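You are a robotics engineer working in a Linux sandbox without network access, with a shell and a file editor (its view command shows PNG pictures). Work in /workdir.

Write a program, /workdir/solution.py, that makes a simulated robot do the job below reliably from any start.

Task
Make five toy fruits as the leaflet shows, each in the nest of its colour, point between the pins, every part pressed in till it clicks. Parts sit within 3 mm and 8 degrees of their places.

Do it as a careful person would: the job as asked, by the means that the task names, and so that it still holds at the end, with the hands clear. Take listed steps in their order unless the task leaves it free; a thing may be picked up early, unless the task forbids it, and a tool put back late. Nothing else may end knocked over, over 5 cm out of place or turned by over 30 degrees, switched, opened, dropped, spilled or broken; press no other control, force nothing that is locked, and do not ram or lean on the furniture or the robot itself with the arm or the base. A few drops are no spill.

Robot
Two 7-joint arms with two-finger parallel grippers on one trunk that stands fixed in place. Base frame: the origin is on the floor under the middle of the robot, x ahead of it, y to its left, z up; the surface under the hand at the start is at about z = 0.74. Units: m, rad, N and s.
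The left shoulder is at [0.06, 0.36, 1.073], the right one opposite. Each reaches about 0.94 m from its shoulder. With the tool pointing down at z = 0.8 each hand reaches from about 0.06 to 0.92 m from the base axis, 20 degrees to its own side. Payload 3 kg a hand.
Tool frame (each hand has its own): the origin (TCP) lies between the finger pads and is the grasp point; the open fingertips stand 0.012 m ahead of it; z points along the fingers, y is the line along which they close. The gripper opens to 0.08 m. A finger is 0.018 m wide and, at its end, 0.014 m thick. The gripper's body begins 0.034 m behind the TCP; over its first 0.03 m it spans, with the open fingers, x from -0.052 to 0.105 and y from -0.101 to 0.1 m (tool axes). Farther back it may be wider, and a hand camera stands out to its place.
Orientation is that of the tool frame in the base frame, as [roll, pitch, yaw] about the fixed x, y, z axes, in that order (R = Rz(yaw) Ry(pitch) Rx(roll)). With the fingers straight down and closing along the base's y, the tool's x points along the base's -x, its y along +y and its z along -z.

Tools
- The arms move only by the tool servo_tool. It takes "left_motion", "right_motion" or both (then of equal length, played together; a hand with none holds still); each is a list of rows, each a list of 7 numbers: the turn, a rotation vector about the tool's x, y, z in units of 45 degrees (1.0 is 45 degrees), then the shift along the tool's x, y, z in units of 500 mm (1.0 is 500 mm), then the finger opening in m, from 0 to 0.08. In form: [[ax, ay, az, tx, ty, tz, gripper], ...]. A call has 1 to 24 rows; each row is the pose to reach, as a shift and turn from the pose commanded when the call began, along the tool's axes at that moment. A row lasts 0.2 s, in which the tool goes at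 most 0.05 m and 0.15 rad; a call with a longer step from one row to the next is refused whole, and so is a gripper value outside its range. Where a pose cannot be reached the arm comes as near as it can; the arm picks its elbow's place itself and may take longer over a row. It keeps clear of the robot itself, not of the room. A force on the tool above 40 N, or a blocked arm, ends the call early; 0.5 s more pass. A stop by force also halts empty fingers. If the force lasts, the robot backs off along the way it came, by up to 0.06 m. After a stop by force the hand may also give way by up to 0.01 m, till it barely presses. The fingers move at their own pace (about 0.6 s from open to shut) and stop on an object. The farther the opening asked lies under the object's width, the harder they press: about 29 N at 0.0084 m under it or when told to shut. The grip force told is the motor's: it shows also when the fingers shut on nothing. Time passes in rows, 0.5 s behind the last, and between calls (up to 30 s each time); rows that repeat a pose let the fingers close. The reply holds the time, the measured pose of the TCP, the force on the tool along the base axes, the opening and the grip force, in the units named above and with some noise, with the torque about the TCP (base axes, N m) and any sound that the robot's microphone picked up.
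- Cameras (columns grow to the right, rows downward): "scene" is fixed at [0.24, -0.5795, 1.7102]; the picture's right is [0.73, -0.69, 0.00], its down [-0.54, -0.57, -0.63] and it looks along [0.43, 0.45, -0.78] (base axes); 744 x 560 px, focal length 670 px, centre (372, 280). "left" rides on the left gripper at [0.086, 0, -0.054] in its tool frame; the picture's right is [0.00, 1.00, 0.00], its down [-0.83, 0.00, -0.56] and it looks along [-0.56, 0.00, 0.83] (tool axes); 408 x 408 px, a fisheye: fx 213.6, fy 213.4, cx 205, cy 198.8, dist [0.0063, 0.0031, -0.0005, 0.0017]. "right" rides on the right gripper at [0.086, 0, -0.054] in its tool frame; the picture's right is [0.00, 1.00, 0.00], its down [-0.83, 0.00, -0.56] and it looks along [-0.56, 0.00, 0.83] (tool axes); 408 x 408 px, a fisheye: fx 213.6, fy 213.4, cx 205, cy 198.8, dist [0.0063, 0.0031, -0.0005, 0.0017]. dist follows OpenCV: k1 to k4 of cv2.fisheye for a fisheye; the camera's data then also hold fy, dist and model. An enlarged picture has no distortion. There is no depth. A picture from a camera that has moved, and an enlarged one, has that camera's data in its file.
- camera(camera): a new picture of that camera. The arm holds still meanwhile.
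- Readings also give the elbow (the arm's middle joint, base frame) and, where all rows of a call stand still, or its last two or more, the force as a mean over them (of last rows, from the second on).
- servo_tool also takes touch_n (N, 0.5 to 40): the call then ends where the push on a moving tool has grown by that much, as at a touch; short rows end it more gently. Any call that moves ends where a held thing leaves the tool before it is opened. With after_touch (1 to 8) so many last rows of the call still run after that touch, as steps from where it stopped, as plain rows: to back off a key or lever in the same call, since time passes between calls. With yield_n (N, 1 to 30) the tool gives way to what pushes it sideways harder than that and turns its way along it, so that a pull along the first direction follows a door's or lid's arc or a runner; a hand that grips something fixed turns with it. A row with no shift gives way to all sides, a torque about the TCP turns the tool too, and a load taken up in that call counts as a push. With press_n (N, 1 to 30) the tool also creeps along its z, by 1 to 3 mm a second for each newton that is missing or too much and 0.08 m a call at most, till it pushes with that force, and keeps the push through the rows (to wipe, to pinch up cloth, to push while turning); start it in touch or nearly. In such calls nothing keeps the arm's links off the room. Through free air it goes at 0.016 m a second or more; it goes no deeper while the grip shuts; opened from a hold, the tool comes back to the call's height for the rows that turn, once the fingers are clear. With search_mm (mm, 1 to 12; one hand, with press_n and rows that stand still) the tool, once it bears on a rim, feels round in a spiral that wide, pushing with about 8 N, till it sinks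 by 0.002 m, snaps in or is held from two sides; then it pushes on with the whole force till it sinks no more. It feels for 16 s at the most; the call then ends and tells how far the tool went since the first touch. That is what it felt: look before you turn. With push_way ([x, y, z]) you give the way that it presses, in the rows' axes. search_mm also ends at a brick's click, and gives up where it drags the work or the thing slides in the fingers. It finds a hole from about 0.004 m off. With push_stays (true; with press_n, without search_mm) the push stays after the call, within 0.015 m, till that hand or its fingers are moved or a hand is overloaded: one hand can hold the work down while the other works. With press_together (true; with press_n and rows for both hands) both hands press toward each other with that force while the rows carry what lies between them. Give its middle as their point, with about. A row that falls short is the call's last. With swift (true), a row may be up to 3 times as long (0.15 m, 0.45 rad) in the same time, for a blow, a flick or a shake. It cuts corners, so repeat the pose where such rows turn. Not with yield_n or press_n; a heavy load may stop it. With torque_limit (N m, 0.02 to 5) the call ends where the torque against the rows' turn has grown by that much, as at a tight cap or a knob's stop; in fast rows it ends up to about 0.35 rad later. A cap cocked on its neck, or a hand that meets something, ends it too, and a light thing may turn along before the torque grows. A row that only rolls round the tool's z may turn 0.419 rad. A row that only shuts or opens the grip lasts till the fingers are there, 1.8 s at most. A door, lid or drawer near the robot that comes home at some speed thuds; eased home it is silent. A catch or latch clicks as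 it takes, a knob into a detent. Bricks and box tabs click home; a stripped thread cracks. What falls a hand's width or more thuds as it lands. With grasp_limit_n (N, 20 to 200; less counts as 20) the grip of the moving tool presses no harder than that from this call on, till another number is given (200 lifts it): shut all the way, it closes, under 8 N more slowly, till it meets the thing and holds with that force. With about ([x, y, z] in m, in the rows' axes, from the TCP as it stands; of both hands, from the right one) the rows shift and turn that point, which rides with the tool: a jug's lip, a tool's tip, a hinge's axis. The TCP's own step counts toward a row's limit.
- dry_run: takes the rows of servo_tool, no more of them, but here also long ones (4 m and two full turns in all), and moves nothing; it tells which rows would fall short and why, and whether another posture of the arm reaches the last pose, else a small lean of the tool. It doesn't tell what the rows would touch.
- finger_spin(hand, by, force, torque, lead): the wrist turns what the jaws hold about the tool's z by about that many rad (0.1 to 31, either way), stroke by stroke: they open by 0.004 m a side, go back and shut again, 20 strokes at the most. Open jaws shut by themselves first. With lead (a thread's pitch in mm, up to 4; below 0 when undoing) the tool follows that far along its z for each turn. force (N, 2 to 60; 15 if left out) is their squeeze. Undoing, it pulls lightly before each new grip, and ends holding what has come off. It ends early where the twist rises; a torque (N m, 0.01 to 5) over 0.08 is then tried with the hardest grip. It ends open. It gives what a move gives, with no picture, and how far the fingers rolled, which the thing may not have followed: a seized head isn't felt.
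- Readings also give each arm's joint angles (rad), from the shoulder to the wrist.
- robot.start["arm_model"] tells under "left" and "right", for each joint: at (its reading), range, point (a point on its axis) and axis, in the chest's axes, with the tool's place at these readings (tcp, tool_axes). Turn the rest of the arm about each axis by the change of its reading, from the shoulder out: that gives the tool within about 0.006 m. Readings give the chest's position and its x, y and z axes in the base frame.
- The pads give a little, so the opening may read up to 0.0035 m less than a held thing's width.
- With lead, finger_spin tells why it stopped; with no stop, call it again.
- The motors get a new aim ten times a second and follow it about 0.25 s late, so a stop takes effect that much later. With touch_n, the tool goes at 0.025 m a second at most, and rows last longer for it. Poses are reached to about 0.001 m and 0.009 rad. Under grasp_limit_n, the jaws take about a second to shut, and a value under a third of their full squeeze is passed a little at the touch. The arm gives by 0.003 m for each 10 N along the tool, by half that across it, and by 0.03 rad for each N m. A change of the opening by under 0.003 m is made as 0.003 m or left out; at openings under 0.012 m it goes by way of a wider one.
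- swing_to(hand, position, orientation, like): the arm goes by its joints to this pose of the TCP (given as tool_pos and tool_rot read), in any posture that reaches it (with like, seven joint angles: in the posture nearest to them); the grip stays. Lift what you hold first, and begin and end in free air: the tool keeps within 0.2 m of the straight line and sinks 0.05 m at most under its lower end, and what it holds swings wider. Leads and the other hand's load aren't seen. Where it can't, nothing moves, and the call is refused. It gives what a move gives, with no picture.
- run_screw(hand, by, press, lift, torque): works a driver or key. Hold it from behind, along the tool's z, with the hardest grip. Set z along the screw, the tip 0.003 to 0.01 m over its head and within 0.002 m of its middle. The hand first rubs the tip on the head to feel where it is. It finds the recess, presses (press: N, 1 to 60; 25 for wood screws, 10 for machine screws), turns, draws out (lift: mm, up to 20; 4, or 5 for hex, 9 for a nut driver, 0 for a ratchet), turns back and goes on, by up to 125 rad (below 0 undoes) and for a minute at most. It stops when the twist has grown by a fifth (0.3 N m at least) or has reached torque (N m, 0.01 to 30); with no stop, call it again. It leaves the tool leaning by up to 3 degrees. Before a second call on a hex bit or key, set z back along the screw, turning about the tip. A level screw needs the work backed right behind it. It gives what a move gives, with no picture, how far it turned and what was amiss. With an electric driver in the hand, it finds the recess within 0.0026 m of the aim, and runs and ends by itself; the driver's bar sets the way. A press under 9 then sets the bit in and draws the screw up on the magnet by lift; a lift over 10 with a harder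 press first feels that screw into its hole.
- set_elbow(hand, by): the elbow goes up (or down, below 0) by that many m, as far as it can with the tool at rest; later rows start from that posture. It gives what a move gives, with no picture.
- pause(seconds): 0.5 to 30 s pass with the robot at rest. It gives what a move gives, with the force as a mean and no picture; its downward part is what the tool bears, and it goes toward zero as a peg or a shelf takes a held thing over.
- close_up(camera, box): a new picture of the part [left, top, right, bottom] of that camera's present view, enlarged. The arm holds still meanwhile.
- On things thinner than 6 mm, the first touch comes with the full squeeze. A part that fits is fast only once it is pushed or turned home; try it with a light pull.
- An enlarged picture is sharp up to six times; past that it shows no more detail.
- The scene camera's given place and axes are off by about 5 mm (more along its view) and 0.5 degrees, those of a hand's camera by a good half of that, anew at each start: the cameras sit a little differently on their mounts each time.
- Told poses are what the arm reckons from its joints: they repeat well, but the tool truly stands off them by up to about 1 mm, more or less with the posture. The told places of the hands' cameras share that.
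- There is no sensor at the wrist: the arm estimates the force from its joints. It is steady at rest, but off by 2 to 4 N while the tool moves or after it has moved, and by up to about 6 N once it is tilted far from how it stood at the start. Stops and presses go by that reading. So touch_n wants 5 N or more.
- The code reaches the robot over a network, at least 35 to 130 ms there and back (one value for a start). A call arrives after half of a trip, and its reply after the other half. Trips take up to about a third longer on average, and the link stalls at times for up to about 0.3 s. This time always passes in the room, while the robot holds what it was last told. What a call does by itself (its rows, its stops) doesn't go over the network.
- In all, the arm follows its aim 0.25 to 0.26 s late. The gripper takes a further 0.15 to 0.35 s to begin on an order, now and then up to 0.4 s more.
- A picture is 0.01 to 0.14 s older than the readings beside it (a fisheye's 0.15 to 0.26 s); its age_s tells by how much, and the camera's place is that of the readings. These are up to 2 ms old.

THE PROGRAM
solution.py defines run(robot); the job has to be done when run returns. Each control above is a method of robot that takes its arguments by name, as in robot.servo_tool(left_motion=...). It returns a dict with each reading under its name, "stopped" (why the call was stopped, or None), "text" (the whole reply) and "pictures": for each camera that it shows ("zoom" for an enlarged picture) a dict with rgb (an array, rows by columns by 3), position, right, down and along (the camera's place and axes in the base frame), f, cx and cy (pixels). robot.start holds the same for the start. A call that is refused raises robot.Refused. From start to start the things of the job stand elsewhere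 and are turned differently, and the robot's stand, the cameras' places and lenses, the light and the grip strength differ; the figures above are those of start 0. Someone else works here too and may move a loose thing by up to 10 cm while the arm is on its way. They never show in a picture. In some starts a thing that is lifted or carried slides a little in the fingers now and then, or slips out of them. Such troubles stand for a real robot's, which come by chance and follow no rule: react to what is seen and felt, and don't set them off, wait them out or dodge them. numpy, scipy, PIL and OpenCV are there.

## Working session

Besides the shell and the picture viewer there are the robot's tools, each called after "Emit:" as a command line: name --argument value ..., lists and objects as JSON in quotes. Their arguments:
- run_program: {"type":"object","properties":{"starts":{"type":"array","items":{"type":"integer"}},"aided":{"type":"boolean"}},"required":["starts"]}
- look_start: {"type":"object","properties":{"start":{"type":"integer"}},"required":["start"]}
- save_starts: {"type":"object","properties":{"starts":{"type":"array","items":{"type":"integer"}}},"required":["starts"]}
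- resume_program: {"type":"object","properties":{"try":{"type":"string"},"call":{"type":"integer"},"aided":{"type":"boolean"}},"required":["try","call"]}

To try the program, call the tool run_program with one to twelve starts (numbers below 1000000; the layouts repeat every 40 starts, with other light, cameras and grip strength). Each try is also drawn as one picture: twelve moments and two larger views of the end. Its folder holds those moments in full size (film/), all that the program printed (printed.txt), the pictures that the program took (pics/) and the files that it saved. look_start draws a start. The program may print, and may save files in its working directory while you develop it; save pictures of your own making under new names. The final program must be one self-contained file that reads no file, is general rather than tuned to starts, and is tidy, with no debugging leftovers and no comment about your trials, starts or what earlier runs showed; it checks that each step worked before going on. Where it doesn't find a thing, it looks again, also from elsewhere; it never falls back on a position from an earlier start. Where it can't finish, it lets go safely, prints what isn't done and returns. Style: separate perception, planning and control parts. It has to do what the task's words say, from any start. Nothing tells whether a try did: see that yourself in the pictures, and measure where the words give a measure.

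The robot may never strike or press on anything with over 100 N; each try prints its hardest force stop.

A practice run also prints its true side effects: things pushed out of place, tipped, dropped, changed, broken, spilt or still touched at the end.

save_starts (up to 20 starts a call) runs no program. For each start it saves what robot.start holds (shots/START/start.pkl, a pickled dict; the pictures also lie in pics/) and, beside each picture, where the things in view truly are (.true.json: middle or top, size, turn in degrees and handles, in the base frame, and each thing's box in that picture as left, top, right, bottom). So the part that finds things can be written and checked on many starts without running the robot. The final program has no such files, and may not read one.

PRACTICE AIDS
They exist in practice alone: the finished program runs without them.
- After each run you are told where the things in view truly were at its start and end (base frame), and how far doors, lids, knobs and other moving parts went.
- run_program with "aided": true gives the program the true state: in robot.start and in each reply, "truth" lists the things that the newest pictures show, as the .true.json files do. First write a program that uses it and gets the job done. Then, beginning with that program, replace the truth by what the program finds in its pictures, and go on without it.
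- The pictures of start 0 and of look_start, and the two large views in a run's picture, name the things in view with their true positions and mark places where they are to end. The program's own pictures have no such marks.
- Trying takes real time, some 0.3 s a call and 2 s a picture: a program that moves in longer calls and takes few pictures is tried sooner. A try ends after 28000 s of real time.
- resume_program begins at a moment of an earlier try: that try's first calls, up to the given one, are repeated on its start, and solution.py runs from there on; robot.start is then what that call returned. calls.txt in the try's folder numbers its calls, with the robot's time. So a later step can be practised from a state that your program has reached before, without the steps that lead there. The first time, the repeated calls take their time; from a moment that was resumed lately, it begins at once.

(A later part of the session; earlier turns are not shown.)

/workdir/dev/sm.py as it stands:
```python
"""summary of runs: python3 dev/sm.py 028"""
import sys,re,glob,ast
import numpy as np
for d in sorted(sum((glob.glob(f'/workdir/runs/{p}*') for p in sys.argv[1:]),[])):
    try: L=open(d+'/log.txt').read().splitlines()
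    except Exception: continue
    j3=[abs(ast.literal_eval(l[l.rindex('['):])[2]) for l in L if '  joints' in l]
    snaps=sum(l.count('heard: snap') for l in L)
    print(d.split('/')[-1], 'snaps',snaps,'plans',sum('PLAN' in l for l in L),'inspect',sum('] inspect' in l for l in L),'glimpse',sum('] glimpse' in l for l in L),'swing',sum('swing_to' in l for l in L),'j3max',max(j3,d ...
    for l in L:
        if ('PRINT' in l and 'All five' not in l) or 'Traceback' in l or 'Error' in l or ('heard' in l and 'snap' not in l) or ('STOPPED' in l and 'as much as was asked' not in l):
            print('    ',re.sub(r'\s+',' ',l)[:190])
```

Emit:
run_program --starts '[10,11,12,13,14,15]' --aided true

```text
start 10: the program ran to its end; ended at 921 s after 569 calls; force stops 0; side effects: none; picture: runs/041_start10/film.png
truly, at the start (base frame, m): orange back shell middle [0.748, 0.264, 0.752], turned -96.0 degrees; dark leaf sprig middle [0.832, 0.03, 0.758], turned -84.0 degrees; orange face shell middle [0.643, -0.371, 0.768], turned -121.0 degrees; yellow back shell middle [0.818, 0.146, 0.752], turned -136.0 degrees; dark leaf sprig middle [0.834, -0.03, 0.758], turned -95.0 degrees; yellow face shell middle [0.7, -0.41, 0.768], turned -66.0 degrees; red back shell middle [0.721, 0.21, 0.752], turned -51.0 degrees; dark leaf sprig middle [0.836, -0.093, 0.758], turned -86.0 degrees; red face shell middle [0.581, -0.355, 0.768], turned -91.0 degrees; purple back shell middle [0.84, 0.207, 0.752], turned 39.0 degrees; dark leaf sprig middle [0.838, -0.156, 0.758], turned -80.0 degrees; purple face shell middle [0.579, -0.422, 0.768], turned -151.0 degrees; green back shell middle [0.78, 0.203, 0.752], turned 179.0 degrees; dark leaf sprig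 middle [0.839, -0.216, 0.758], turned -91.0 degrees; green face shell middle [0.643, -0.434, 0.768], turned -86.0 degrees; peg board middle [0.632, -0.398, 0.756], turned -101.0 degrees
truly, at the end (base frame, m): orange back shell middle [0.728, 0.04, 0.762], turned -89.0 degrees; dark leaf sprig middle [0.705, 0.04, 0.771], turned -89.0 degrees; orange face shell middle [0.728, 0.04, 0.779], turned -90.0 degrees; yellow back shell middle [0.728, -0.022, 0.762], turned -90.0 degrees; dark leaf sprig middle [0.705, -0.022, 0.771], turned -91.0 degrees; yellow face shell middle [0.728, -0.022, 0.78], turned -90.0 degrees; red back shell middle [0.728, -0.084, 0.762], turned -90.0 degrees; dark leaf sprig middle [0.705, -0.084, 0.771], turned -90.0 degrees; red face shell middle [0.728, -0.084, 0.78], turned -90.0 degrees; purple back shell middle [0.728, -0.146, 0.762], turned -90.0 degrees; dark leaf sprig middle [0.705, -0.146, 0.771], turned -89.0 degrees; purple face shell middle [0.728, -0.146, 0.78], turned -90.0 degrees; green back shell middle [0.728, -0.208, 0.762], turned -90.0 degrees; dark leaf sprig middle [0.705, -0.208, 0.771], turned -90.0 degrees; green face shell middle [0.728, -0.208, 0.78], turned -90.0 degrees; peg board middle [0.632, -0.398, 0.756], turned -101.0 degrees
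red fruit: the fingers missed the red back shell
All five fruits are made.
calls 569 time 921.1

start 11: the program ran to its end; ended at 691 s after 478 calls; force stops 0; side effects: none; picture: runs/041_start11/film.png
truly, at the start (base frame, m): orange back shell middle [0.569, 0.256, 0.752], turned -34.0 degrees; dark leaf sprig middle [0.759, 0.019, 0.758], turned -87.0 degrees; orange face shell middle [0.731, -0.35, 0.768], turned -97.0 degrees; yellow back shell middle [0.706, 0.26, 0.752], turned -74.0 degrees; dark leaf sprig middle [0.759, -0.042, 0.758], turned -98.0 degrees; yellow face shell middle [0.799, -0.362, 0.768], turned -42.0 degrees; red back shell middle [0.604, 0.206, 0.752], turned 11.0 degrees; dark leaf sprig middle [0.758, -0.105, 0.758], turned -89.0 degrees; red face shell middle [0.668, -0.361, 0.768], turned -67.0 degrees; purple back shell middle [0.664, 0.309, 0.752], turned 101.0 degrees; dark leaf sprig middle [0.757, -0.168, 0.758], turned -83.0 degrees; purple face shell middle [0.694, -0.424, 0.768], turned -127.0 degrees; green back shell middle [0.638, 0.255, 0.752], turned -119.0 degrees; dark leaf sprig middle [0.757, -0.228, 0.758], turned -94.0 degrees; green face shell middle [0.757, -0.408, 0.768], turned -62.0 degrees; small steel tray middle [0.634, 0.255, 0.747], turned 31.0 degrees
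truly, at the end (base frame, m): orange back shell middle [0.678, 0.04, 0.762], turned -90.0 degrees; dark leaf sprig middle [0.655, 0.04, 0.771], turned -88.0 degrees; orange face shell middle [0.678, 0.04, 0.78], turned -90.0 degrees; yellow back shell middle [0.678, -0.022, 0.762], turned -90.0 degrees; dark leaf sprig middle [0.655, -0.022, 0.771], turned -89.0 degrees; yellow face shell middle [0.678, -0.022, 0.78], turned -90.0 degrees; red back shell middle [0.678, -0.084, 0.762], turned -90.0 degrees; dark leaf sprig middle [0.655, -0.084, 0.771], turned -89.0 degrees; red face shell middle [0.678, -0.084, 0.78], turned -90.0 degrees; purple back shell middle [0.678, -0.146, 0.762], turned -90.0 degrees; dark leaf sprig middle [0.655, -0.146, 0.771], turned -89.0 degrees; purple face shell middle [0.678, -0.146, 0.78], turned -89.0 degrees; green back shell middle [0.678, -0.208, 0.762], turned -85.0 degrees; dark leaf sprig middle [0.655, -0.21, 0.771], turned -86.0 degrees; green face shell middle [0.678, -0.208, 0.78], turned -86.0 degrees; small steel tray middle [0.634, 0.255, 0.747], turned 31.0 degrees
All five fruits are made.
calls 478 time 690.5

start 12: the program ran to its end; ended at 972 s after 618 calls; force stops 0; side effects: none; picture: runs/041_start12/film.png
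truly, at the start (base frame, m): orange back shell middle [0.716, 0.326, 0.752], turned -79.0 degrees; dark leaf sprig middle [0.813, 0.052, 0.758], turned -93.0 degrees; orange face shell middle [0.59, -0.334, 0.768], turned -89.0 degrees; yellow back shell middle [0.817, 0.233, 0.752], turned -119.0 degrees; dark leaf sprig middle [0.806, -0.008, 0.758], turned -104.0 degrees; yellow face shell middle [0.659, -0.337, 0.768], turned -34.0 degrees; red back shell middle [0.706, 0.267, 0.752], turned -34.0 degrees; dark leaf sprig middle [0.798, -0.071, 0.758], turned -95.0 degrees; red face shell middle [0.529, -0.354, 0.768], turned -59.0 degrees; purple back shell middle [0.821, 0.298, 0.752], turned 56.0 degrees; dark leaf sprig middle [0.791, -0.134, 0.758], turned -89.0 degrees; purple face shell middle [0.563, -0.412, 0.768], turned -119.0 degrees; green back shell middle [0.765, 0.277, 0.752], turned -164.0 degrees; dark leaf sprig middle [0.784, -0.194, 0.758], turned -100.0 degrees; green face shell middle [0.623, -0.388, 0.768], turned -54.0 degrees; peg board middle [0.595, -0.363, 0.756], turned -69.0 degrees
truly, at the end (base frame, m): orange back shell middle [0.678, 0.09, 0.762], turned -83.0 degrees; dark leaf sprig middle [0.655, 0.088, 0.771], turned -86.0 degrees; orange face shell middle [0.678, 0.09, 0.78], turned -83.0 degrees; yellow back shell middle [0.678, 0.028, 0.762], turned -90.0 degrees; dark leaf sprig middle [0.655, 0.028, 0.771], turned -89.0 degrees; yellow face shell middle [0.678, 0.028, 0.78], turned -90.0 degrees; red back shell middle [0.678, -0.034, 0.762], turned -90.0 degrees; dark leaf sprig middle [0.655, -0.034, 0.771], turned -90.0 degrees; red face shell middle [0.678, -0.034, 0.78], turned -90.0 degrees; purple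 back shell middle [0.678, -0.096, 0.762], turned -90.0 degrees; dark leaf sprig middle [0.765, -0.045, 0.742], turned -144.0 degrees; purple face shell middle [0.563, -0.412, 0.768], turned -119.0 degrees; green back shell middle [0.678, -0.158, 0.762], turned -90.0 degrees; dark leaf sprig middle [0.655, -0.158, 0.771], turned -91.0 degrees; green face shell middle [0.678, -0.158, 0.78], turned -90.0 degrees; peg board middle [0.595, -0.363, 0.756], turned -69.0 degrees
purple fruit: the right arm stopped in row 7 (right hand): the held thing left the tool; the commanded pose is now the measured one
purple fruit: the fingers met something beside the sprig
purple fruit: the fingers met something beside the sprig
purple fruit: the fingers met something beside the sprig
purple fruit: the fingers met something beside the sprig
purple fruit: the fingers met something beside the sprig
purple fruit: the fingers met something beside the sprig
purple fruit: the fingers met something beside the sprig
purple fruit: the fingers met something beside the sprig
purple fruit: the fingers met something beside the sprig
purple fruit: the fingers met something beside the sprig
purple fruit: the fingers met something beside the sprig
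purple fruit: the fingers met something beside the sprig
purple fruit: the fingers met something beside the sprig
purple fruit: the fingers met something beside the sprig
purple fruit: the fingers met something beside the sprig
Not done: purple sprig, purple face
calls 618 time 972.1

start 13: the program ran to its end; ended at 654 s after 448 calls; force stops 0; side effects: none; picture: runs/041_start13/film.png
truly, at the start (base frame, m): orange back shell middle [0.612, 0.117, 0.752], turned -42.0 degrees; dark leaf sprig middle [0.845, -0.081, 0.758], turned -88.0 degrees; orange face shell middle [0.701, -0.487, 0.768], turned -90.0 degrees; yellow back shell middle [0.749, 0.102, 0.752], turned -82.0 degrees; dark leaf sprig middle [0.842, -0.141, 0.758], turned -99.0 degrees; yellow face shell middle [0.77, -0.49, 0.768], turned -35.0 degrees; red back shell middle [0.64, 0.063, 0.752], turned 3.0 degrees; dark leaf sprig middle [0.84, -0.204, 0.758], turned -90.0 degrees; red face shell middle [0.64, -0.505, 0.768], turned -60.0 degrees; purple back shell middle [0.713, 0.157, 0.752], turned 93.0 degrees; dark leaf sprig middle [0.837, -0.267, 0.758], turned -84.0 degrees; purple face shell middle [0.673, -0.564, 0.768], turned -120.0 degrees; green back shell middle [0.68, 0.106, 0.752], turned -127.0 degrees; dark leaf sprig middle [0.835, -0.327, 0.758], turned -95.0 degrees; green face shell middle [0.734, -0.541, 0.768], turned -55.0 degrees; sprig rest middle [0.84, -0.204, 0.748], turned -92.0 degrees
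truly, at the end (base frame, m): orange back shell middle [0.678, -0.06, 0.762], turned -90.0 degrees; dark leaf sprig middle [0.655, -0.06, 0.771], turned -89.0 degrees; orange face shell middle [0.678, -0.06, 0.78], turned -90.0 degrees; yellow back shell middle [0.678, -0.122, 0.762], turned -90.0 degrees; dark leaf sprig middle [0.655, -0.122, 0.771], turned -90.0 degrees; yellow face shell middle [0.678, -0.122, 0.78], turned -89.0 degrees; red back shell middle [0.678, -0.184, 0.762], turned -90.0 degrees; dark leaf sprig middle [0.655, -0.184, 0.771], turned -90.0 degrees; red face shell middle [0.678, -0.184, 0.78], turned -90.0 degrees; purple back shell middle [0.678, -0.246, 0.762], turned -90.0 degrees; dark leaf sprig middle [0.655, -0.246, 0.771], turned -90.0 degrees; purple face shell middle [0.678, -0.246, 0.78], turned -90.0 degrees; green back shell middle [0.678, -0.308, 0.762], turned -90.0 degrees; dark leaf sprig middle [0.655, -0.308, 0.771], turned -90.0 degrees; green face shell middle [0.678, -0.308, 0.78], turned -89.0 degrees; peg board middle [0.707, -0.516, 0.756], turned -70.0 degrees
All five fruits are made.
calls 448 time 653.6

start 14: the program ran to its end; ended at 726 s after 473 calls; force stops 0; side effects: none; picture: runs/041_start14/film.png
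truly, at the start (base frame, m): orange back shell middle [0.624, 0.119, 0.752], turned -48.0 degrees; dark leaf sprig middle [0.894, -0.107, 0.758], turned -105.0 degrees; orange face shell middle [0.738, -0.489, 0.768], turned -137.0 degrees; yellow back shell middle [0.758, 0.092, 0.752], turned -88.0 degrees; dark leaf sprig middle [0.874, -0.164, 0.758], turned -116.0 degrees; yellow face shell middle [0.782, -0.542, 0.768], turned -82.0 degrees; red back shell middle [0.646, 0.063, 0.752], turned -3.0 degrees; dark leaf sprig middle [0.854, -0.224, 0.758], turned -107.0 degrees; red face shell middle [0.682, -0.457, 0.768], turned -107.0 degrees; purple back shell middle [0.728, 0.149, 0.752], turned 87.0 degrees; dark leaf sprig middle [0.834, -0.284, 0.758], turned -101.0 degrees; purple face shell middle [0.662, -0.521, 0.768], turned -167.0 degrees; green back shell middle [0.69, 0.102, 0.752], turned -133.0 degrees; dark leaf sprig middle [0.815, -0.341, 0.758], turned -112.0 degrees; green face shell middle [0.72, -0.55, 0.768], turned -102.0 degrees; small steel tray middle [0.686, 0.104, 0.747], turned 17.0 degrees
truly, at the end (base frame, m): orange back shell middle [0.728, -0.06, 0.762], turned -89.0 degrees; dark leaf sprig middle [0.705, -0.06, 0.771], turned -91.0 degrees; orange face shell middle [0.728, -0.06, 0.78], turned -89.0 degrees; yellow back shell middle [0.728, -0.122, 0.762], turned -90.0 degrees; dark leaf sprig middle [0.705, -0.122, 0.771], turned -90.0 degrees; yellow face shell middle [0.728, -0.122, 0.78], turned -90.0 degrees; red back shell middle [0.728, -0.184, 0.762], turned -90.0 degrees; dark leaf sprig middle [0.705, -0.184, 0.771], turned -89.0 degrees; red face shell middle [0.728, -0.184, 0.78], turned -91.0 degrees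; purple back shell middle [0.728, -0.246, 0.762], turned -90.0 degrees; dark leaf sprig middle [0.705, -0.246, 0.771], turned -89.0 degrees; purple face shell middle [0.728, -0.246, 0.78], turned -92.0 degrees; green back shell middle [0.728, -0.308, 0.762], turned -90.0 degrees; dark leaf sprig middle [0.705, -0.309, 0.771], turned -88.0 degrees; green face shell middle [0.728, -0.308, 0.78], turned -89.0 degrees; peg board middle [0.72, -0.512, 0.756], turned -117.0 degrees
All five fruits are made.
calls 473 time 725.6

start 15: the program ran to its end; ended at 851 s after 558 calls; force stops 0; side effects: none; picture: runs/041_start15/film.png
truly, at the start (base frame, m): orange back shell middle [0.747, 0.171, 0.752], turned -95.0 degrees; dark leaf sprig middle [0.822, -0.098, 0.758], turned -91.0 degrees; orange face shell middle [0.621, -0.462, 0.768], turned -92.0 degrees; yellow back shell middle [0.817, 0.053, 0.752], turned -135.0 degrees; dark leaf sprig middle [0.816, -0.158, 0.758], turned -102.0 degrees; yellow face shell middle [0.69, -0.468, 0.768], turned -37.0 degrees; red back shell middle [0.72, 0.116, 0.752], turned -50.0 degrees; dark leaf sprig middle [0.811, -0.221, 0.758], turned -93.0 degrees; red face shell middle [0.559, -0.479, 0.768], turned -62.0 degrees; purple back shell middle [0.839, 0.114, 0.752], turned 40.0 degrees; dark leaf sprig middle [0.805, -0.283, 0.758], turned -87.0 degrees; purple face shell middle [0.591, -0.539, 0.768], turned -122.0 degrees; green back shell middle [0.779, 0.11, 0.752], turned 180.0 degrees; dark leaf sprig middle [0.799, -0.344, 0.758], turned -98.0 degrees; green face shell middle [0.652, -0.517, 0.768], turned -57.0 degrees; sprig rest middle [0.811, -0.221, 0.748], turned -95.0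 degrees
truly, at the end (base frame, m): orange back shell middle [0.678, -0.06, 0.762], turned -90.0 degrees; dark leaf sprig middle [0.655, -0.06, 0.771], turned -89.0 degrees; orange face shell middle [0.678, -0.06, 0.78], turned -90.0 degrees; yellow back shell middle [0.678, -0.122, 0.762], turned -90.0 degrees; dark leaf sprig middle [0.655, -0.122, 0.771], turned -91.0 degrees; yellow face shell middle [0.678, -0.122, 0.78], turned -89.0 degrees; red back shell middle [0.678, -0.184, 0.762], turned -92.0 degrees; dark leaf sprig middle [0.655, -0.183, 0.771], turned -93.0 degrees; red face shell middle [0.678, -0.184, 0.78], turned -92.0 degrees; purple back shell middle [0.678, -0.246, 0.762], turned -90.0 degrees; dark leaf sprig middle [0.655, -0.246, 0.771], turned -91.0 degrees; purple face shell middle [0.678, -0.246, 0.781], turned -90.0 degrees; green back shell middle [0.678, -0.308, 0.762], turned -90.0 degrees; dark leaf sprig middle [0.654, -0.308, 0.771], turned -89.0 degrees; green face shell middle [0.678, -0.308, 0.779], turned -90.0 degrees; peg board middle [0.625, -0.491, 0.756], turned -72.0 degrees
All five fruits are made.
calls 558 time 851.4
```

```bash
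cd /workdir && python3 dev/sm.py 041 | uniq -f3 | head -40; grep -n -A22 'PLAN orange back' runs/041_start12/log.txt | cut -c1-200; echo; grep -A24 'PLAN green back' runs/041_start11/log.txt | cut -c1-200
```

```text
041_start10 snaps 15 plans 19 inspect 3 glimpse 3 swing 0 j3max 0.555 [ 569  921.1] END cpu 48.515263908
     [ 218 337.0] PRINT red fruit: the fingers missed the red back shell
041_start11 snaps 15 plans 16 inspect 0 glimpse 2 swing 0 j3max 0.717 [ 478  690.5] END cpu 26.526001437
041_start12 snaps 13 plans 29 inspect 2 glimpse 4 swing 0 j3max 0.639 [ 618  972.1] END cpu 42.330271842
     [ 317 469.8] call servo_tool {} STOPPED stopped in row 7 (right hand): the held thing left the tool; the commanded pose is now the measured one [] [1.1, 0.1, 1.4] [0.6743, -0.0962, 0.8293] 0
     [ 317 469.8] PRINT purple fruit: the right arm stopped in row 7 (right hand): the held thing left the tool; the commanded pose is now the measured one
     [ 360 532.0] PRINT purple fruit: the fingers met something beside the sprig
     [ 616 967.5] PRINT Not done: purple sprig, purple face
041_start13 snaps 15 plans 15 inspect 0 glimpse 3 swing 0 j3max 0.309 [ 448  653.6] END cpu 27.944048958
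041_start14 snaps 15 plans 15 inspect 0 glimpse 3 swing 0 j3max 0.492 [ 473  725.6] END cpu 28.241915903
041_start15 snaps 15 plans 19 inspect 2 glimpse 2 swing 0 j3max 0.314 [ 558  851.4] END cpu 41.721249001
     [ 533 809.3] call servo_tool {} ['heard: pop'] [-0.3, 0.4, 0.5] [0.6752, -0.2453, 0.7818] 0.0397
29:[  60   54.1] PLAN orange back shell at (713.5,325.4,761.0) h11.5 l0.3: left DEEP_HOLD az0 p0  -> seat cost 0 0.3s
30-[  60   54.1] pick left orange back shell left
31-[  62   64.9] confirm left orange back shell
32-[  62   64.9]   joints left [-0.038, 0.663, 0.098, 1.796, -0.086, 0.684, 0.305]
33-[  63   64.9]   find1 back orange q0.95 (713.4,325.8,760.4) h10.7 l0.3 ERR [0.9 0.5 8.4] yaw -0.3 [orange back shell] 0.2s
34-[  63   64.9] confirm left green back shell
35-[  63   64.9]   joints left [-0.038, 0.663, 0.098, 1.796, -0.086, 0.684, 0.305]
36-[  64   64.9]   find1 back green q0.89 (764.9,280.0,759.4) h-74.3 l2.1 ERR [ 0.9 -0.5  7.4] yaw -0.3 [green back shell] 0.2s
37-[  64   64.9] confirm left red back shell
38-[  64   64.9]   joints left [-0.038, 0.663, 0.098, 1.796, -0.086, 0.684, 0.305]
39-[  65   64.9]   find1 back red q0.90 (704.9,264.0,759.0) h55.1 l1.4 ERR [ 0.9 -0.1  7. ] yaw -0.9 [red back shell] 0.2s
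40-[  70   75.1]    call servo_tool {'touch_n': 7}  [] [-3.9, 1.2, 0.8] [0.7131, 0.326, 0.7672] 0.0429
41-[  72   78.0]   grip d[-0.2 -0.2  6.8] r[  0.2 179.8  -0.4] 0.033
42-[  72   78.0] place left orange
43-[  74   81.2]   jig q1.00 (630.2,-33.8,752.1) h0.1 l0.0
44-[  74   81.2] check_grip left
45-[  75   81.2]   find1 back orange q1.00 (631.5,90.9,812.8) h0.1 l0.2 ERR [ 1.1 -0.1  7.8] yaw 0.1 [orange back shell] 0.1s
46-[  75   81.2]   find1 back orange q1.00 (631.6,90.9,812.7) h0.3 l0.4 ERR [ 1.2 -0.1  7.7] yaw 0.3 [orange back shell] 0.1s
47-[  75   81.2]   slide d[ 0.   0.2 -0.3] r[ 0. -0.  0.] 0.033
48-[  78   86.5]    call servo_tool {'press_n': 14}  ['heard: snap'] [-8.1, 3.9, 13.3] [0.675, 0.0902, 0.7771] 0.0326
49-[  79   88.5] stand_back left orange back shell 
50-[  81   91.0] assemble sprig orange
51-[  81   91.0] PLAN sprig at (817.9,56.1,754.6) h-3.1 l5.9: left LEAF_HOLD az0 p-5  -> seat cost 9 0.1s

[ 234  323.3] PLAN green back shell at (636.4,256.4,760.6) h-29.3 l0.8: left DEEP_HOLD az-22 p-20  -> seat cost 35 0.3s
[ 236  328.4] pick left green back shell left
[ 238  333.0] confirm left green back shell
[ 238  333.0]   joints left [0.045, 0.466, 0.141, 2.241, 0.815, 0.236, -1.504]
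[ 239  333.0]   find1 back green q0.94 (636.7,256.7,759.4) h-29.6 l0.1 ERR [ 1.9 -0.1  7.4] yaw -0.6 [green back shell] 0.2s
[ 243  341.7]    call servo_tool {'touch_n': 7}  [] [-0.3, 1.7, 3.2] [0.6347, 0.2584, 0.7655] 0.0427
[ 245  344.6]   grip d[-0.4  0.5  6.6] r[ -30.7 -157.4    4.9] 0.0329
[ 245  344.6] place left green
[ 248  349.8]   jig q1.00 (629.5,-83.6,751.3) h-0.0 l0.0
[ 248  349.8] check_grip left
[ 249  349.8]   find1 back green q0.80 (615.2,-201.8,810.4) h0.1 l0.2 ERR [ 2.8 -0.8  6.4] yaw 0.1 [green back shell] 0.1s
[ 249  349.8]   find1 back green q0.90 (613.5,-201.0,811.4) h-4.5 l2.2 ERR [ 1.1 -0.3  7.2] yaw -4.5 [green back shell] 0.1s
[ 249  349.8]   slide d[-0.1 -0.4  0.7] r[ 0.   2.1 -4.6] 0.0329
[ 254  357.8]    call servo_tool {'press_n': 14}  ['heard: snap'] [-3.7, 9.3, 14.2] [0.6726, -0.2068, 0.7741] 0.0329
[ 255  359.5] stand_back left green back shell 
[ 257  362.1] assemble sprig yellow
[ 257  362.1] PLAN sprig at (760.2,-41.2,758.2) h-7.5 l5.8: left LEAF_HOLD az0 p0  -> seat cost 3 0.1s
[ 257  362.1] pick left sprig left
[ 259  366.5] confirm left sprig
[ 259  366.5]   joints left [0.761, 1.175, -0.431, 0.958, 0.431, 0.991, 0.246]
[ 260  366.5]   find1 sprig leaf q0.99 (759.6,-41.6,757.7) h-7.4 l5.8 ERR [-0.   0.5 -0.4] yaw 0.6 [dark leaf sprig] 0.1s
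[ 260  366.5] confirm left sprig
[ 260  366.5]   joints left [0.761, 1.175, -0.431, 0.958, 0.431, 0.991, 0.246]
[ 261  366.5]   find1 sprig leaf q0.89 (759.4,-105.0,757.4) h1.4 l6.1 ERR [ 0.8  0.  -0.7] yaw 0.4 [dark leaf sprig] 0.1s
[ 266  376.3]    call servo_tool {'touch_n': 7}  [] [1.0, 0.5, 0.0] [0.7488, -0.0405, 0.762] 0.049
```

```bash
cd /workdir && grep -A50 'PLAN purple face' runs/041_start15/log.txt | cut -c1-200
```

```text
[ 489  741.4] PLAN purple face shell at (588.3,-537.0,758.6) h-31.7 l1.5: right TIP_HOLD az0 p0  -> seat cost 2 0.3s
[ 489  741.4] pick right purple face shell right
[ 491  747.2] confirm right purple face shell
[ 491  747.2]   joints right [-0.211, 0.461, -0.112, 2.178, 0.155, 0.52, 0.11]
[ 492  747.2]   find1 face purple q0.86 (588.3,-536.9,758.3) h-31.7 l0.9 ERR [ 0.3  0.2 -9.7] yaw 0.3 [purple face shell] 0.2s
[ 492  747.2] confirm right green face shell
[ 492  747.2]   joints right [-0.211, 0.461, -0.112, 2.178, 0.155, 0.52, 0.11]
[ 493  747.2]   find1 face green q0.93 (649.0,-518.5,759.5) h33.5 l0.5 ERR [ 0.1  0.5 -8.6] yaw 0.5 [green face shell] 0.2s
[ 498  757.3]    call servo_tool {'touch_n': 7}  [] [-0.9, 0.2, 0.1] [0.589, -0.5373, 0.7694] 0.0431
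[ 500  760.7]   grip d[ 0.7 -0.1 11.1] r[  0.5 179.8   0.1] 0.0329
[ 500  760.7] place right purple
[ 502  764.2]   seat purple q0.98 (674.7,-245.3,769.7) h-0.5 l0.0 -> (674.8,-245.5,769.9) h-0.6 l0.1 ERR [0.4 0.5 7.9] yaw -0.6 [purple back shell]
[ 502  764.2] check_grip right
[ 503  764.2]   find1 face purple q0.90 (674.4,-245.2,817.4) h-0.5 l0.3 ERR [ 1.   0.8 -9.6] yaw 0.5 [purple face shell] 0.0s
[ 503  764.2]   find1 face purple q0.90 (674.3,-245.2,817.4) h-0.7 l0.1 ERR [ 0.9  0.7 -9.6] yaw 0.3 [purple face shell] 0.2s
[ 503  764.2]   slide d[0.1 0.2 0.3] r[-0. -0. -0.] 0.0329
[ 508  771.8]    call servo_tool {'press_n': 14}  [] [-5.8, 0.4, 13.6] [0.6761, -0.2455, 0.7823] 0.0329
[ 509  774.3]    call servo_tool {'press_n': 21}  [] [-9.2, -0.6, 21.3] [0.6762, -0.2455, 0.7823] 0.0329
[ 510  776.7] stand_back right purple face shell 
[ 513  780.8] confirm right purple face shell
[ 513  780.8]   joints right [0.155, 0.574, 0.03, 1.923, -0.035, 0.648, 0.222]
[ 514  780.8]   find1 face purple q0.95 (674.4,-245.3,772.2) h-12.2 l0.4 ERR [-0.  -0.1 -8.8] yaw -11.2 [purple face shell] 0.2s
[ 514  780.8] PLAN purple face shell at (674.4,-245.3,772.2) h-12.2 l0.4: right TIP_HOLD az0 p0  -> seat cost 0 0.3s
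[ 514  780.8] pick right purple face shell right
[ 515  782.9] confirm right purple face shell
[ 515  782.9]   joints right [0.195, 0.567, -0.01, 1.936, -0.003, 0.628, 0.403]
[ 516  782.9]   find1 face purple q0.95 (674.5,-245.4,772.1) h-3.8 l0.6 ERR [ 0.1  0.4 -9. ] yaw -2.8 [purple face shell] 0.2s
[ 521  792.9]    call servo_tool {'touch_n': 7}  [] [-1.2, 0.4, 0.0] [0.6753, -0.2456, 0.7828] 0.0428
[ 523  795.8]   grip d[ 0.7  0.2 10.8] r[  0.5 179.9   0.1] 0.0329
[ 523  795.8] place right purple
[ 525  796.9]   seat purple q0.94 (674.8,-245.5,769.9) h-0.6 l0.1 -> (674.5,-245.5,769.9) h-0.6 l0.1 ERR [0.1 0.5 7.9] yaw -0.6 [purple back shell]
[ 525  796.9] check_grip right
[ 526  796.9]   find1 face purple q0.72 (674.8,-245.9,817.1) h-0.6 l0.3 ERR [ 0.4  0.1 -8.9] yaw -3.6 [purple face shell] 0.1s
[ 526  796.9]   find1 face purple q0.91 (674.8,-245.8,817.1) h2.6 l0.4 ERR [ 0.4  0.3 -8.9] yaw -0.4 [purple face shell] 0.2s
[ 526  796.9]   slide d[ 0.8 -0.4 -0.5] r[-0.2  0.2  3.1] 0.0329
[ 531  804.6]    call servo_tool {'press_n': 14}  [] [-4.4, 0.4, 13.9] [0.6756, -0.245, 0.7825] 0.0329
[ 532  807.2]    call servo_tool {'press_n': 21}  ['heard: snap'] [-6.3, -1.4, 20.0] [0.6756, -0.245, 0.7822] 0.0329
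[ 533  809.3]    call servo_tool {}  ['heard: pop'] [-0.3, 0.4, 0.5] [0.6752, -0.2453, 0.7818] 0.0397
[ 533  809.3] stand_back right purple face shell 
[ 535  811.8] assemble face green
[ 535  811.8] PLAN green face shell at (649.0,-518.5,759.5) h33.5 l0.5: right TIP_HOLD az0 p0  -> seat cost 1 0.2s
[ 535  811.8] pick right green face shell right
[ 537  817.0] confirm right green face shell
[ 537  817.0]   joints right [-0.333, 0.565, 0.073, 1.983, -0.096, 0.59, -0.784]
[ 538  817.0]   find1 face green q0.84 (648.7,-518.7,759.7) h33.1 l1.6 ERR [-0.3  0.3 -8.4] yaw 0.1 [green face shell] 0.3s
[ 543  827.0]    call servo_tool {'touch_n': 7}  [] [-1.3, 0.8, 0.2] [0.6486, -0.5185, 0.7707] 0.0428
[ 545  830.4]   grip d[-0.3 -0.2 11. ] r[  0.4 180.   -0.3] 0.0329
[ 545  830.4] place right green
[ 547  833.3]   seat green q0.98 (674.7,-307.5,770.0) h-0.3 l0.1 -> (674.7,-307.4,770.0) h-0.3 l0.1 ERR [0.3 0.5 8. ] yaw -0.3 [green back shell]
[ 547  833.3] check_grip right
[ 548  833.3]   find1 face green q0.90 (675.4,-307.6,816.8) h0.2 l0.2 ERR [ 1.   0.4 -9.2] yaw 0.2 [green face shell] 0.1s
[ 548  833.3]   find1 face green q0.90 (675.4,-307.6,816.8) h0.3 l0.2 ERR [ 1.   0.4 -9.2] yaw 0.3 [green face shell] 0.1s
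[ 548  833.3]   slide d[ 0.8  0.2 -0.8] r[-0.  0.  0.] 0.0329
[ 553  840.8]    call servo_tool {'press_n': 14}  [] [-7.7, 0.6, 14.0] [0.6735, -0.3073, 0.7825] 0.0329
[ 554  843.4]    call servo_tool {'press_n': 21}  [] [-10.6, 0.3, 20.4] [0.6735, -0.3073, 0.7824] 0.0329
[ 555  845.3]    call servo_tool {}  ['heard: snap'] [-1.7, 1.2, 0.3] [0.6736, -0.3074, 0.7816] 0.04
[ 555  845.3] stand_back right green face shell 
[ 557  847.8] finish
[ 557  847.8] PRINT All five fruits are made.
[ 558  851.4] END cpu 41.721249001
```

```bash
cd /workdir && sed -n 51,100p runs/041_start12/log.txt | cut -c1-200; grep -h 'seat [a-z]* q' runs/041_start1[12]/log.txt | cut -c1-170
```

```text
[  81   91.0] PLAN sprig at (817.9,56.1,754.6) h-3.1 l5.9: left LEAF_HOLD az0 p-5  -> seat cost 9 0.1s
[  81   91.0] pick left sprig left
[  83   95.0] confirm left sprig
[  83   95.0]   joints left [0.34, 1.096, 0.094, 1.066, -0.208, 0.813, 0.452]
[  84   95.0]   find1 sprig leaf q0.98 (814.0,51.7,757.9) h-2.5 l6.0 ERR [ 0.4 -0.3 -0.1] yaw 0.5 [dark leaf sprig] 0.1s
[  84   95.0] confirm left sprig
[  84   95.0]   joints left [0.34, 1.096, 0.094, 1.066, -0.208, 0.813, 0.452]
[  85   95.0]   find1 sprig leaf q0.94 (807.2,-8.9,758.0) h-13.7 l6.3 ERR [ 0.7 -0.8 -0.1] yaw 0.3 [dark leaf sprig] 0.1s
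[  90  105.0]    call servo_tool {'touch_n': 7}  [] [-2.5, 1.7, 2.3] [0.802, 0.0519, 0.7614] 0.0448
[  92  107.9]   grip d[-11.1   0.3   5.7] r[  -0.1 -174.7   -0.2] 0.0387
[  92  107.9] place left orange
[  94  110.5]   seat orange q0.98 (674.5,90.3,770.1) h0.1 l0.0 -> (675.2,90.4,770.4) h6.5 l0.1 ERR [0.8 0.8 8.4] yaw -0.5 [orange back shell]
[  94  110.5] check_grip left
[  95  110.5]   find1 sprig leaf q0.86 (679.1,90.9,824.4) h-0.1 l0.2 ERR [-0.5 -0.1  0.4] yaw -0.1 [dark leaf sprig] 0.1s
[  95  110.5]   find1 sprig leaf q0.82 (680.0,90.9,824.0) h0.7 l0.9 ERR [ 0.4 -0.1  0. ] yaw 0.7 [dark leaf sprig] 0.1s
[  95  110.5]   slide d[-1.2 -0.2  1.1] r[-0. -0.  0.] 0.0387
[ 103  120.8] stand_back left sprig 
[ 105  123.7] confirm left sprig
[ 105  123.7]   joints left [0.377, 0.611, 0.065, 1.881, -0.166, 0.576, 0.684]
[ 106  123.7]   find1 sprig leaf q0.90 (655.2,87.8,772.3) h4.1 l1.2 ERR [ 0.6 -0.2  0.3] yaw 0.1 [dark leaf sprig] 0.1s
[ 106  123.7] press_home sprig 
[ 112  133.6]    call servo_tool {'press_n': 16}  ['heard: snap'] [-8.6, 5.3, 15.8] [0.6602, 0.0882, 0.7862] 0.0
[ 114  136.1] assemble face orange
[ 114  136.1] PLAN orange face shell at (585.8,-334.2,761.3) h0.6 l1.7: right TIP_HOLD az0 p0  -> seat cost 5 0.3s
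[ 116  141.5] pick right orange face shell right
[ 118  146.0] confirm right orange face shell
[ 118  146.0]   joints right [0.002, 0.396, 0.045, 2.272, -0.056, 0.504, 0.08]
[ 119  146.0]   find1 face orange q0.95 (585.9,-334.3,760.2) h0.8 l1.6 ERR [-0.5 -0.3 -7.9] yaw -0.2 [orange face shell] 0.2s
[ 119  146.0] confirm right yellow face shell
[ 119  146.0]   joints right [0.002, 0.396, 0.045, 2.272, -0.056, 0.504, 0.08]
[ 120  146.0]   find1 face yellow q0.89 (656.7,-339.6,759.5) h55.8 l0.5 ERR [-0.3  0.4 -8.5] yaw -0.2 [yellow face shell] 0.2s
[ 120  146.0] confirm right red face shell
[ 120  146.0]   joints right [0.002, 0.396, 0.045, 2.272, -0.056, 0.504, 0.08]
[ 121  146.0]   find1 face red q0.82 (526.1,-355.0,759.4) h29.7 l7.7 ERR [ 0.2  0.8 -8.9] yaw -1.3 [red face shell] 0.4s
[ 121  146.0] confirm right green face shell
[ 121  146.0]   joints right [0.002, 0.396, 0.045, 2.272, -0.056, 0.504, 0.08]
[ 122  146.0]   find1 face green q0.92 (620.2,-389.8,759.7) h35.7 l0.6 ERR [ 0.2  0.3 -8.3] yaw -0.3 [green face shell] 0.2s
[ 125  154.4]    call servo_tool {'touch_n': 7}  [] [1.2, 0.5, 1.2] [0.586, -0.334, 0.7709] 0.0429
[ 127  157.4]   grip d[-0.1 -0.3 10.7] r[  -0.2 -179.8   -0.1] 0.033
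[ 127  157.4] place right orange
[ 130  162.3]   seat orange q0.97 (675.2,90.4,770.4) h6.5 l0.1 -> (674.7,90.0,770.3) h6.9 l0.1 ERR [0.2 0.4 8.3] yaw -0.1 [orange back shell]
[ 130  162.3] check_grip right
[ 131  162.3]   find1 face orange q0.87 (675.5,90.2,816.4) h6.5 l0.5 ERR [ 0.1 -0.4 -8.6] yaw -0.5 [orange face shell] 0.1s
[ 131  162.3]   find1 face orange q0.89 (675.9,90.3,816.2) h6.5 l0.6 ERR [ 0.4 -0.3 -8.7] yaw -0.5 [orange face shell] 0.1s
[ 131  162.3]   slide d[ 0.3  0.4 -0.9] r[ 0. -0. -0.] 0.033
[ 136  169.9]    call servo_tool {'press_n': 14}  ['heard: snap'] [-5.1, -3.8, 14.7] [0.6743, 0.0902, 0.7829] 0.033
[ 137  172.3] stand_back right orange face shell 
[ 139  174.8] assemble back yellow
[ 139  174.8] PLAN yellow back shell at (818.1,240.3,757.8) h-33.8 l5.8: left DEEP_HOLD az0 p0  -> seat cost 13 0.2s
[ 141  182.5] pick left yellow back shell left
[  92   95.3]   seat orange q0.98 (674.9,40.3,769.9) h0.2 l0.0 -> (675.3,40.2,769.9) h0.3 l0.0 ERR [0.9 0.3 7.9] yaw 0.3 [orange back shell]
[ 126  144.7]   seat orange q0.99 (675.3,40.2,769.9) h0.3 l0.0 -> (674.5,39.7,769.9) h0.2 l0.1 ERR [ 0.1 -0.3  7.9] yaw 0.2 [orange back shell]
[ 270  381.4]   seat yellow q0.99 (674.9,-21.8,769.7) h0.2 l0.0 -> (674.8,-22.2,769.9) h0.1 l0.0 ERR [ 0.4 -0.2  7.9] yaw 0.1 [yellow back shell]
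[ 305  433.1]   seat red q0.98 (674.8,-83.8,769.9) h0.3 l0.0 -> (674.4,-84.4,769.8) h0.3 l0.0 ERR [ 0.  -0.4  7.8] yaw 0.3 [red back shell]
[ 335  474.4]   seat purple q0.97 (674.0,-146.0,769.6) h-0.1 l0.0 -> (674.6,-146.3,769.8) h0.3 l0.0 ERR [ 0.2 -0.2  7.8] yaw 0.3 [purple back shell]
[ 363  513.8]   seat green q0.99 (674.0,-207.6,769.3) h-0.0 l0.0 -> (674.6,-208.2,770.0) h4.6 l0.1 ERR [0.2 0.1 8. ] yaw -0.4 [green back shell]
[ 394  558.2]   seat yellow q0.98 (674.8,-22.2,769.9) h0.1 l0.0 -> (674.5,-22.1,769.7) h0.0 l0.1 ERR [ 0.1 -0.1  7.7] yaw 0.0 [yellow back shell]
[ 416  592.8]   seat red q0.98 (674.4,-84.4,769.8) h0.3 l0.0 -> (674.4,-84.4,769.9) h0.2 l0.0 ERR [ 0.  -0.3  7.9] yaw 0.2 [red back shell]
[ 438  627.1]   seat purple q0.96 (674.6,-146.3,769.8) h0.3 l0.0 -> (674.3,-146.2,769.9) h0.2 l0.0 ERR [-0.1 -0.2  7.9] yaw 0.2 [purple back shell]
[ 468  674.2]   seat green q0.97 (674.6,-208.2,770.0) h4.6 l0.1 -> (674.5,-208.4,770.0) h4.4 l0.1 ERR [ 0.1 -0.2  8. ] yaw -0.6 [green back shell]
[  94  110.5]   seat orange q0.98 (674.5,90.3,770.1) h0.1 l0.0 -> (675.2,90.4,770.4) h6.5 l0.1 ERR [0.8 0.8 8.4] yaw -0.5 [orange back shell]
[ 130  162.3]   seat orange q0.97 (675.2,90.4,770.4) h6.5 l0.1 -> (674.7,90.0,770.3) h6.9 l0.1 ERR [0.2 0.4 8.3] yaw -0.1 [orange back shell]
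[ 249  365.4]   seat yellow q0.91 (674.7,28.3,770.0) h0.1 l0.0 -> (675.1,28.1,770.3) h0.6 l0.0 ERR [0.7 0.1 8.3] yaw 0.6 [yellow back shell]
[ 286  426.8]   seat red q0.98 (674.8,-33.7,770.1) h-0.0 l0.0 -> (675.0,-33.9,770.1) h-0.1 l0.0 ERR [0.6 0.1 8.1] yaw -0.1 [red back shell]
[ 528  837.0]   seat green q0.98 (674.5,-157.9,770.3) h-0.1 l0.0 -> (674.7,-157.8,770.4) h-0.2 l0.1 ERR [0.3 0.2 8.4] yaw -0.2 [green back shell]
[ 562  884.5]   seat yellow q0.94 (675.1,28.1,770.3) h0.6 l0.0 -> (674.9,27.9,770.3) h0.5 l0.1 ERR [ 0.5 -0.   8.3] yaw 0.5 [yellow back shell]
[ 585  920.5]   seat red q0.99 (675.0,-33.9,770.1) h-0.1 l0.0 -> (674.8,-33.8,770.2) h-0.2 l0.1 ERR [0.4 0.2 8.2] yaw -0.2 [red back shell]
[ 608  956.7]   seat green q0.99 (674.7,-157.8,770.4) h-0.2 l0.1 -> (674.4,-158.0,770.3) h-0.1 l0.1 ERR [0.  0.  8.3] yaw -0.1 [green back shell]
```

```bash
cd /workdir && grep -h -E "press_n|heard" runs/041_start1*/log.txt runs/028_*/log.txt | awk '{$1="";$2="";$3="";$4="";$5="";print}' | cut -c1-120 | awk '{k=$0; gsub(/\[[-0-9., ]+\]/,"",k); gsub(/ 0\.0[0-9]*$/,"",k); c[k]++} END{for(k in c) print c[k], k}' | sort -k1 -n -r | head -20; grep -h -B1 -A1 -E "press_n': 21|servo_tool \{\}  \['heard" runs/041_start1*/log.txt runs/028_*/log.txt | cut -c1-160 | head -90
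```

```text
102      {'press_n': 14} ['heard: snap']  
69      {'press_n': 16} ['heard: snap']  
22      {'press_n': 14} []  
19      {'press_n': 21} []  
3      {} ['heard: snap']  
3      {'press_n': 21} ['heard: snap']  
2      {} ['heard: pop']  
1      {'press_n': 30} []  
1      {'press_n': 23} []  
1      {'press_n': 16} []  
[ 177  265.1]    call servo_tool {'press_n': 14}  [] [-5.9, -4.5, 13.5] [0.7246, 0.0402, 0.7823] 0.0326
[ 178  267.7]    call servo_tool {'press_n': 21}  [] [-9.8, -6.9, 20.2] [0.7246, 0.0404, 0.7823] 0.0326
[ 179  270.2]    call servo_tool {}  ['heard: snap'] [0.1, 0.1, 2.0] [0.7247, 0.0405, 0.7824] 0.0396
[ 179  270.2] stand_back right orange face shell 
--
[ 501  807.3]    call servo_tool {'press_n': 14}  [] [-2.9, -2.3, 13.4] [0.726, -0.0836, 0.7824] 0.0326
[ 502  810.0]    call servo_tool {'press_n': 21}  [] [-6.7, -3.9, 20.7] [0.726, -0.0836, 0.7823] 0.0326
[ 503  812.4] stand_back right red face shell 
--
[ 534  861.2]    call servo_tool {'press_n': 14}  [] [-6.1, -1.2, 15.1] [0.7253, -0.1457, 0.7824] 0.0326
[ 535  863.9]    call servo_tool {'press_n': 21}  [] [-9.0, -2.2, 20.4] [0.7254, -0.1457, 0.7824] 0.0326
[ 536  866.6] stand_back right purple face shell 
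--
[ 204  274.4]    call servo_tool {'press_n': 14}  [] [0.6, 2.4, 13.3] [0.6737, -0.1451, 0.7775] 0.0329
[ 205  276.9]    call servo_tool {'press_n': 21}  [] [-3.4, 5.7, 20.1] [0.6737, -0.1452, 0.7775] 0.0329
[ 206  278.8] stand_back left purple back shell 
--
[ 444  634.8]    call servo_tool {'press_n': 14}  [] [-4.9, -3.4, 12.5] [0.6751, -0.1457, 0.7824] 0.0333
[ 445  637.3]    call servo_tool {'press_n': 21}  [] [-8.7, -4.6, 20.3] [0.6752, -0.1457, 0.7823] 0.0333
[ 446  639.6] stand_back right purple face shell 
--
[ 591  928.2]    call servo_tool {'press_n': 14}  [] [-1.2, -0.8, 13.3] [0.6756, -0.0335, 0.7828] 0.033
[ 592  930.8]    call servo_tool {'press_n': 21}  ['heard: snap'] [-4.8, -2.6, 20.9] [0.6755, -0.0336, 0.7826] 0.033
[ 593  932.5] stand_back right red face shell 
--
[ 438  666.5]    call servo_tool {'press_n': 14}  [] [-4.8, 0.1, 13.7] [0.7257, -0.2462, 0.783] 0.033
[ 439  669.1]    call servo_tool {'press_n': 21}  [] [-8.7, -0.5, 21.5] [0.7257, -0.2462, 0.783] 0.033
[ 440  671.6] stand_back right purple face shell 
--
[ 203  292.1]    call servo_tool {'press_n': 14}  [] [-1.0, -0.8, 15.0] [0.6732, -0.1833, 0.7758] 0.0329
[ 204  294.6]    call servo_tool {'press_n': 21}  [] [-3.0, -1.8, 20.7] [0.6733, -0.1834, 0.7757] 0.0329
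[ 205  297.1] stand_back right red back shell 
--
[ 475  720.9]    call servo_tool {'press_n': 14}  [] [-5.9, 0.1, 13.8] [0.6754, -0.1832, 0.7823] 0.0329
[ 476  723.4]    call servo_tool {'press_n': 21}  [] [-9.9, -1.2, 22.0] [0.6754, -0.1831, 0.7822] 0.0329
[ 477  725.7] stand_back right red face shell 
--
[ 508  771.8]    call servo_tool {'press_n': 14}  [] [-5.8, 0.4, 13.6] [0.6761, -0.2455, 0.7823] 0.0329
[ 509  774.3]    call servo_tool {'press_n': 21}  [] [-9.2, -0.6, 21.3] [0.6762, -0.2455, 0.7823] 0.0329
[ 510  776.7] stand_back right purple face shell 
--
[ 531  804.6]    call servo_tool {'press_n': 14}  [] [-4.4, 0.4, 13.9] [0.6756, -0.245, 0.7825] 0.0329
[ 532  807.2]    call servo_tool {'press_n': 21}  ['heard: snap'] [-6.3, -1.4, 20.0] [0.6756, -0.245, 0.7822] 0.0329
[ 533  809.3]    call servo_tool {}  ['heard: pop'] [-0.3, 0.4, 0.5] [0.6752, -0.2453, 0.7818] 0.0397
[ 533  809.3] stand_back right purple face shell 
--
[ 553  840.8]    call servo_tool {'press_n': 14}  [] [-7.7, 0.6, 14.0] [0.6735, -0.3073, 0.7825] 0.0329
[ 554  843.4]    call servo_tool {'press_n': 21}  [] [-10.6, 0.3, 20.4] [0.6735, -0.3073, 0.7824] 0.0329
[ 555  845.3]    call servo_tool {}  ['heard: snap'] [-1.7, 1.2, 0.3] [0.6736, -0.3074, 0.7816] 0.04
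[ 555  845.3] stand_back right green face shell 
--
[ 411  603.8]    call servo_tool {'press_n': 14}  [] [-2.8, -1.7, 14.0] [0.7225, -0.1208, 0.7838] 0.0328
[ 412  606.4]    call servo_tool {'press_n': 21}  [] [-5.7, -3.5, 21.0] [0.7226, -0.1208, 0.7835] 0.0328
[ 412  606.4] let_go right 
--
[ 517  822.4]    call servo_tool {'press_n': 14}  [] [-3.0, -1.0, 15.1] [0.7247, -0.1837, 0.7829] 0.0329
[ 518  824.9]    call servo_tool {'press_n': 21}  [] [-5.9, -1.6, 20.7] [0.7248, -0.1837, 0.7828] 0.0329
[ 518  824.9] let_go right 
--
[ 550  874.3]    call servo_tool {'press_n': 14}  [] [-5.4, 1.0, 13.0] [0.7251, -0.246, 0.7828] 0.0329
[ 551  876.9]    call servo_tool {'press_n': 21}  [] [-9.6, 0.3, 20.6] [0.7251, -0.246, 0.7827] 0.0329
[ 551  876.9] let_go right 
--
[ 428  655.3]    call servo_tool {'press_n': 14}  [] [-5.7, 1.6, 13.3] [0.6759, -0.1963, 0.783] 0.0328
[ 429  658.0]    call servo_tool {'press_n': 21}  [] [-8.5, 0.8, 19.7] [0.6759, -0.1963, 0.783] 0.0328
[ 429  658.0] let_go right 
--
[ 434  609.2]    call servo_tool {'press_n': 14}  [] [-3.0, -3.3, 13.5] [0.6754, -0.1961, 0.7827] 0.0326
[ 435  611.7]    call servo_tool {'press_n': 21}  [] [-4.4, -2.8, 20.7] [0.6754, -0.1961, 0.7826] 0.0326
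[ 435  611.7] let_go right 
--
[ 464  655.8]    call servo_tool {'press_n': 14}  [] [-4.0, -0.3, 14.4] [0.6751, -0.2581, 0.7827] 0.0326
[ 465  658.4]    call servo_tool {'press_n': 21}  [] [-8.9, -2.2, 21.3] [0.6751, -0.2581, 0.7826] 0.0326
[ 465  658.4] let_go right 
[ 465  658.4]   joints right [0.166, 0.67, -0.002, 1.906, 0.007, 0.567, 0.169]
[ 466  660.3]    call servo_tool {}  ['heard: snap'] [0.4, -1.0, -0.7] [0.6753, -0.2582, 0.782] 0.0398
[ 469  664.3] confirm right green face shell
--
[ 496  715.0]    call servo_tool {'touch_n': 7}  [] [-0.3, -0.5, 0.6] [0.6752, -0.2592, 0.7814] 0.0435
[ 498  717.9]    call servo_tool {}  ['heard: pop'] [0.2, -1.6, -0.8] [0.6746, -0.2593, 0.817] 0.033
[ 498  717.9]   grip d[ 0.5  0.5 10.3] r[   0.2 -179.9    0.2] 0.033
--
[ 224  321.1]    call servo_tool {'press_n': 14}  [] [2.2, 1.9, 13.7] [0.6229, -0.1961, 0.7758] 0.0333
[ 225  323.7]    call servo_tool {'press_n': 21}  [] [-0.8, 5.5, 20.7] [0.6231, -0.1964, 0.7735] 0.033
[ 225  323.7] let_go left 
--
[ 439  644.8]    call servo_tool {'press_n': 14}  [] [-4.5, -0.6, 14.6] [0.6258, -0.1335, 0.7822] 0.033
[ 440  647.4]    call servo_tool {'press_n': 21}  [] [-7.1, -1.8, 21.0] [0.6258, -0.1335, 0.7822] 0.033
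[ 440  647.4] let_go right 
--
```

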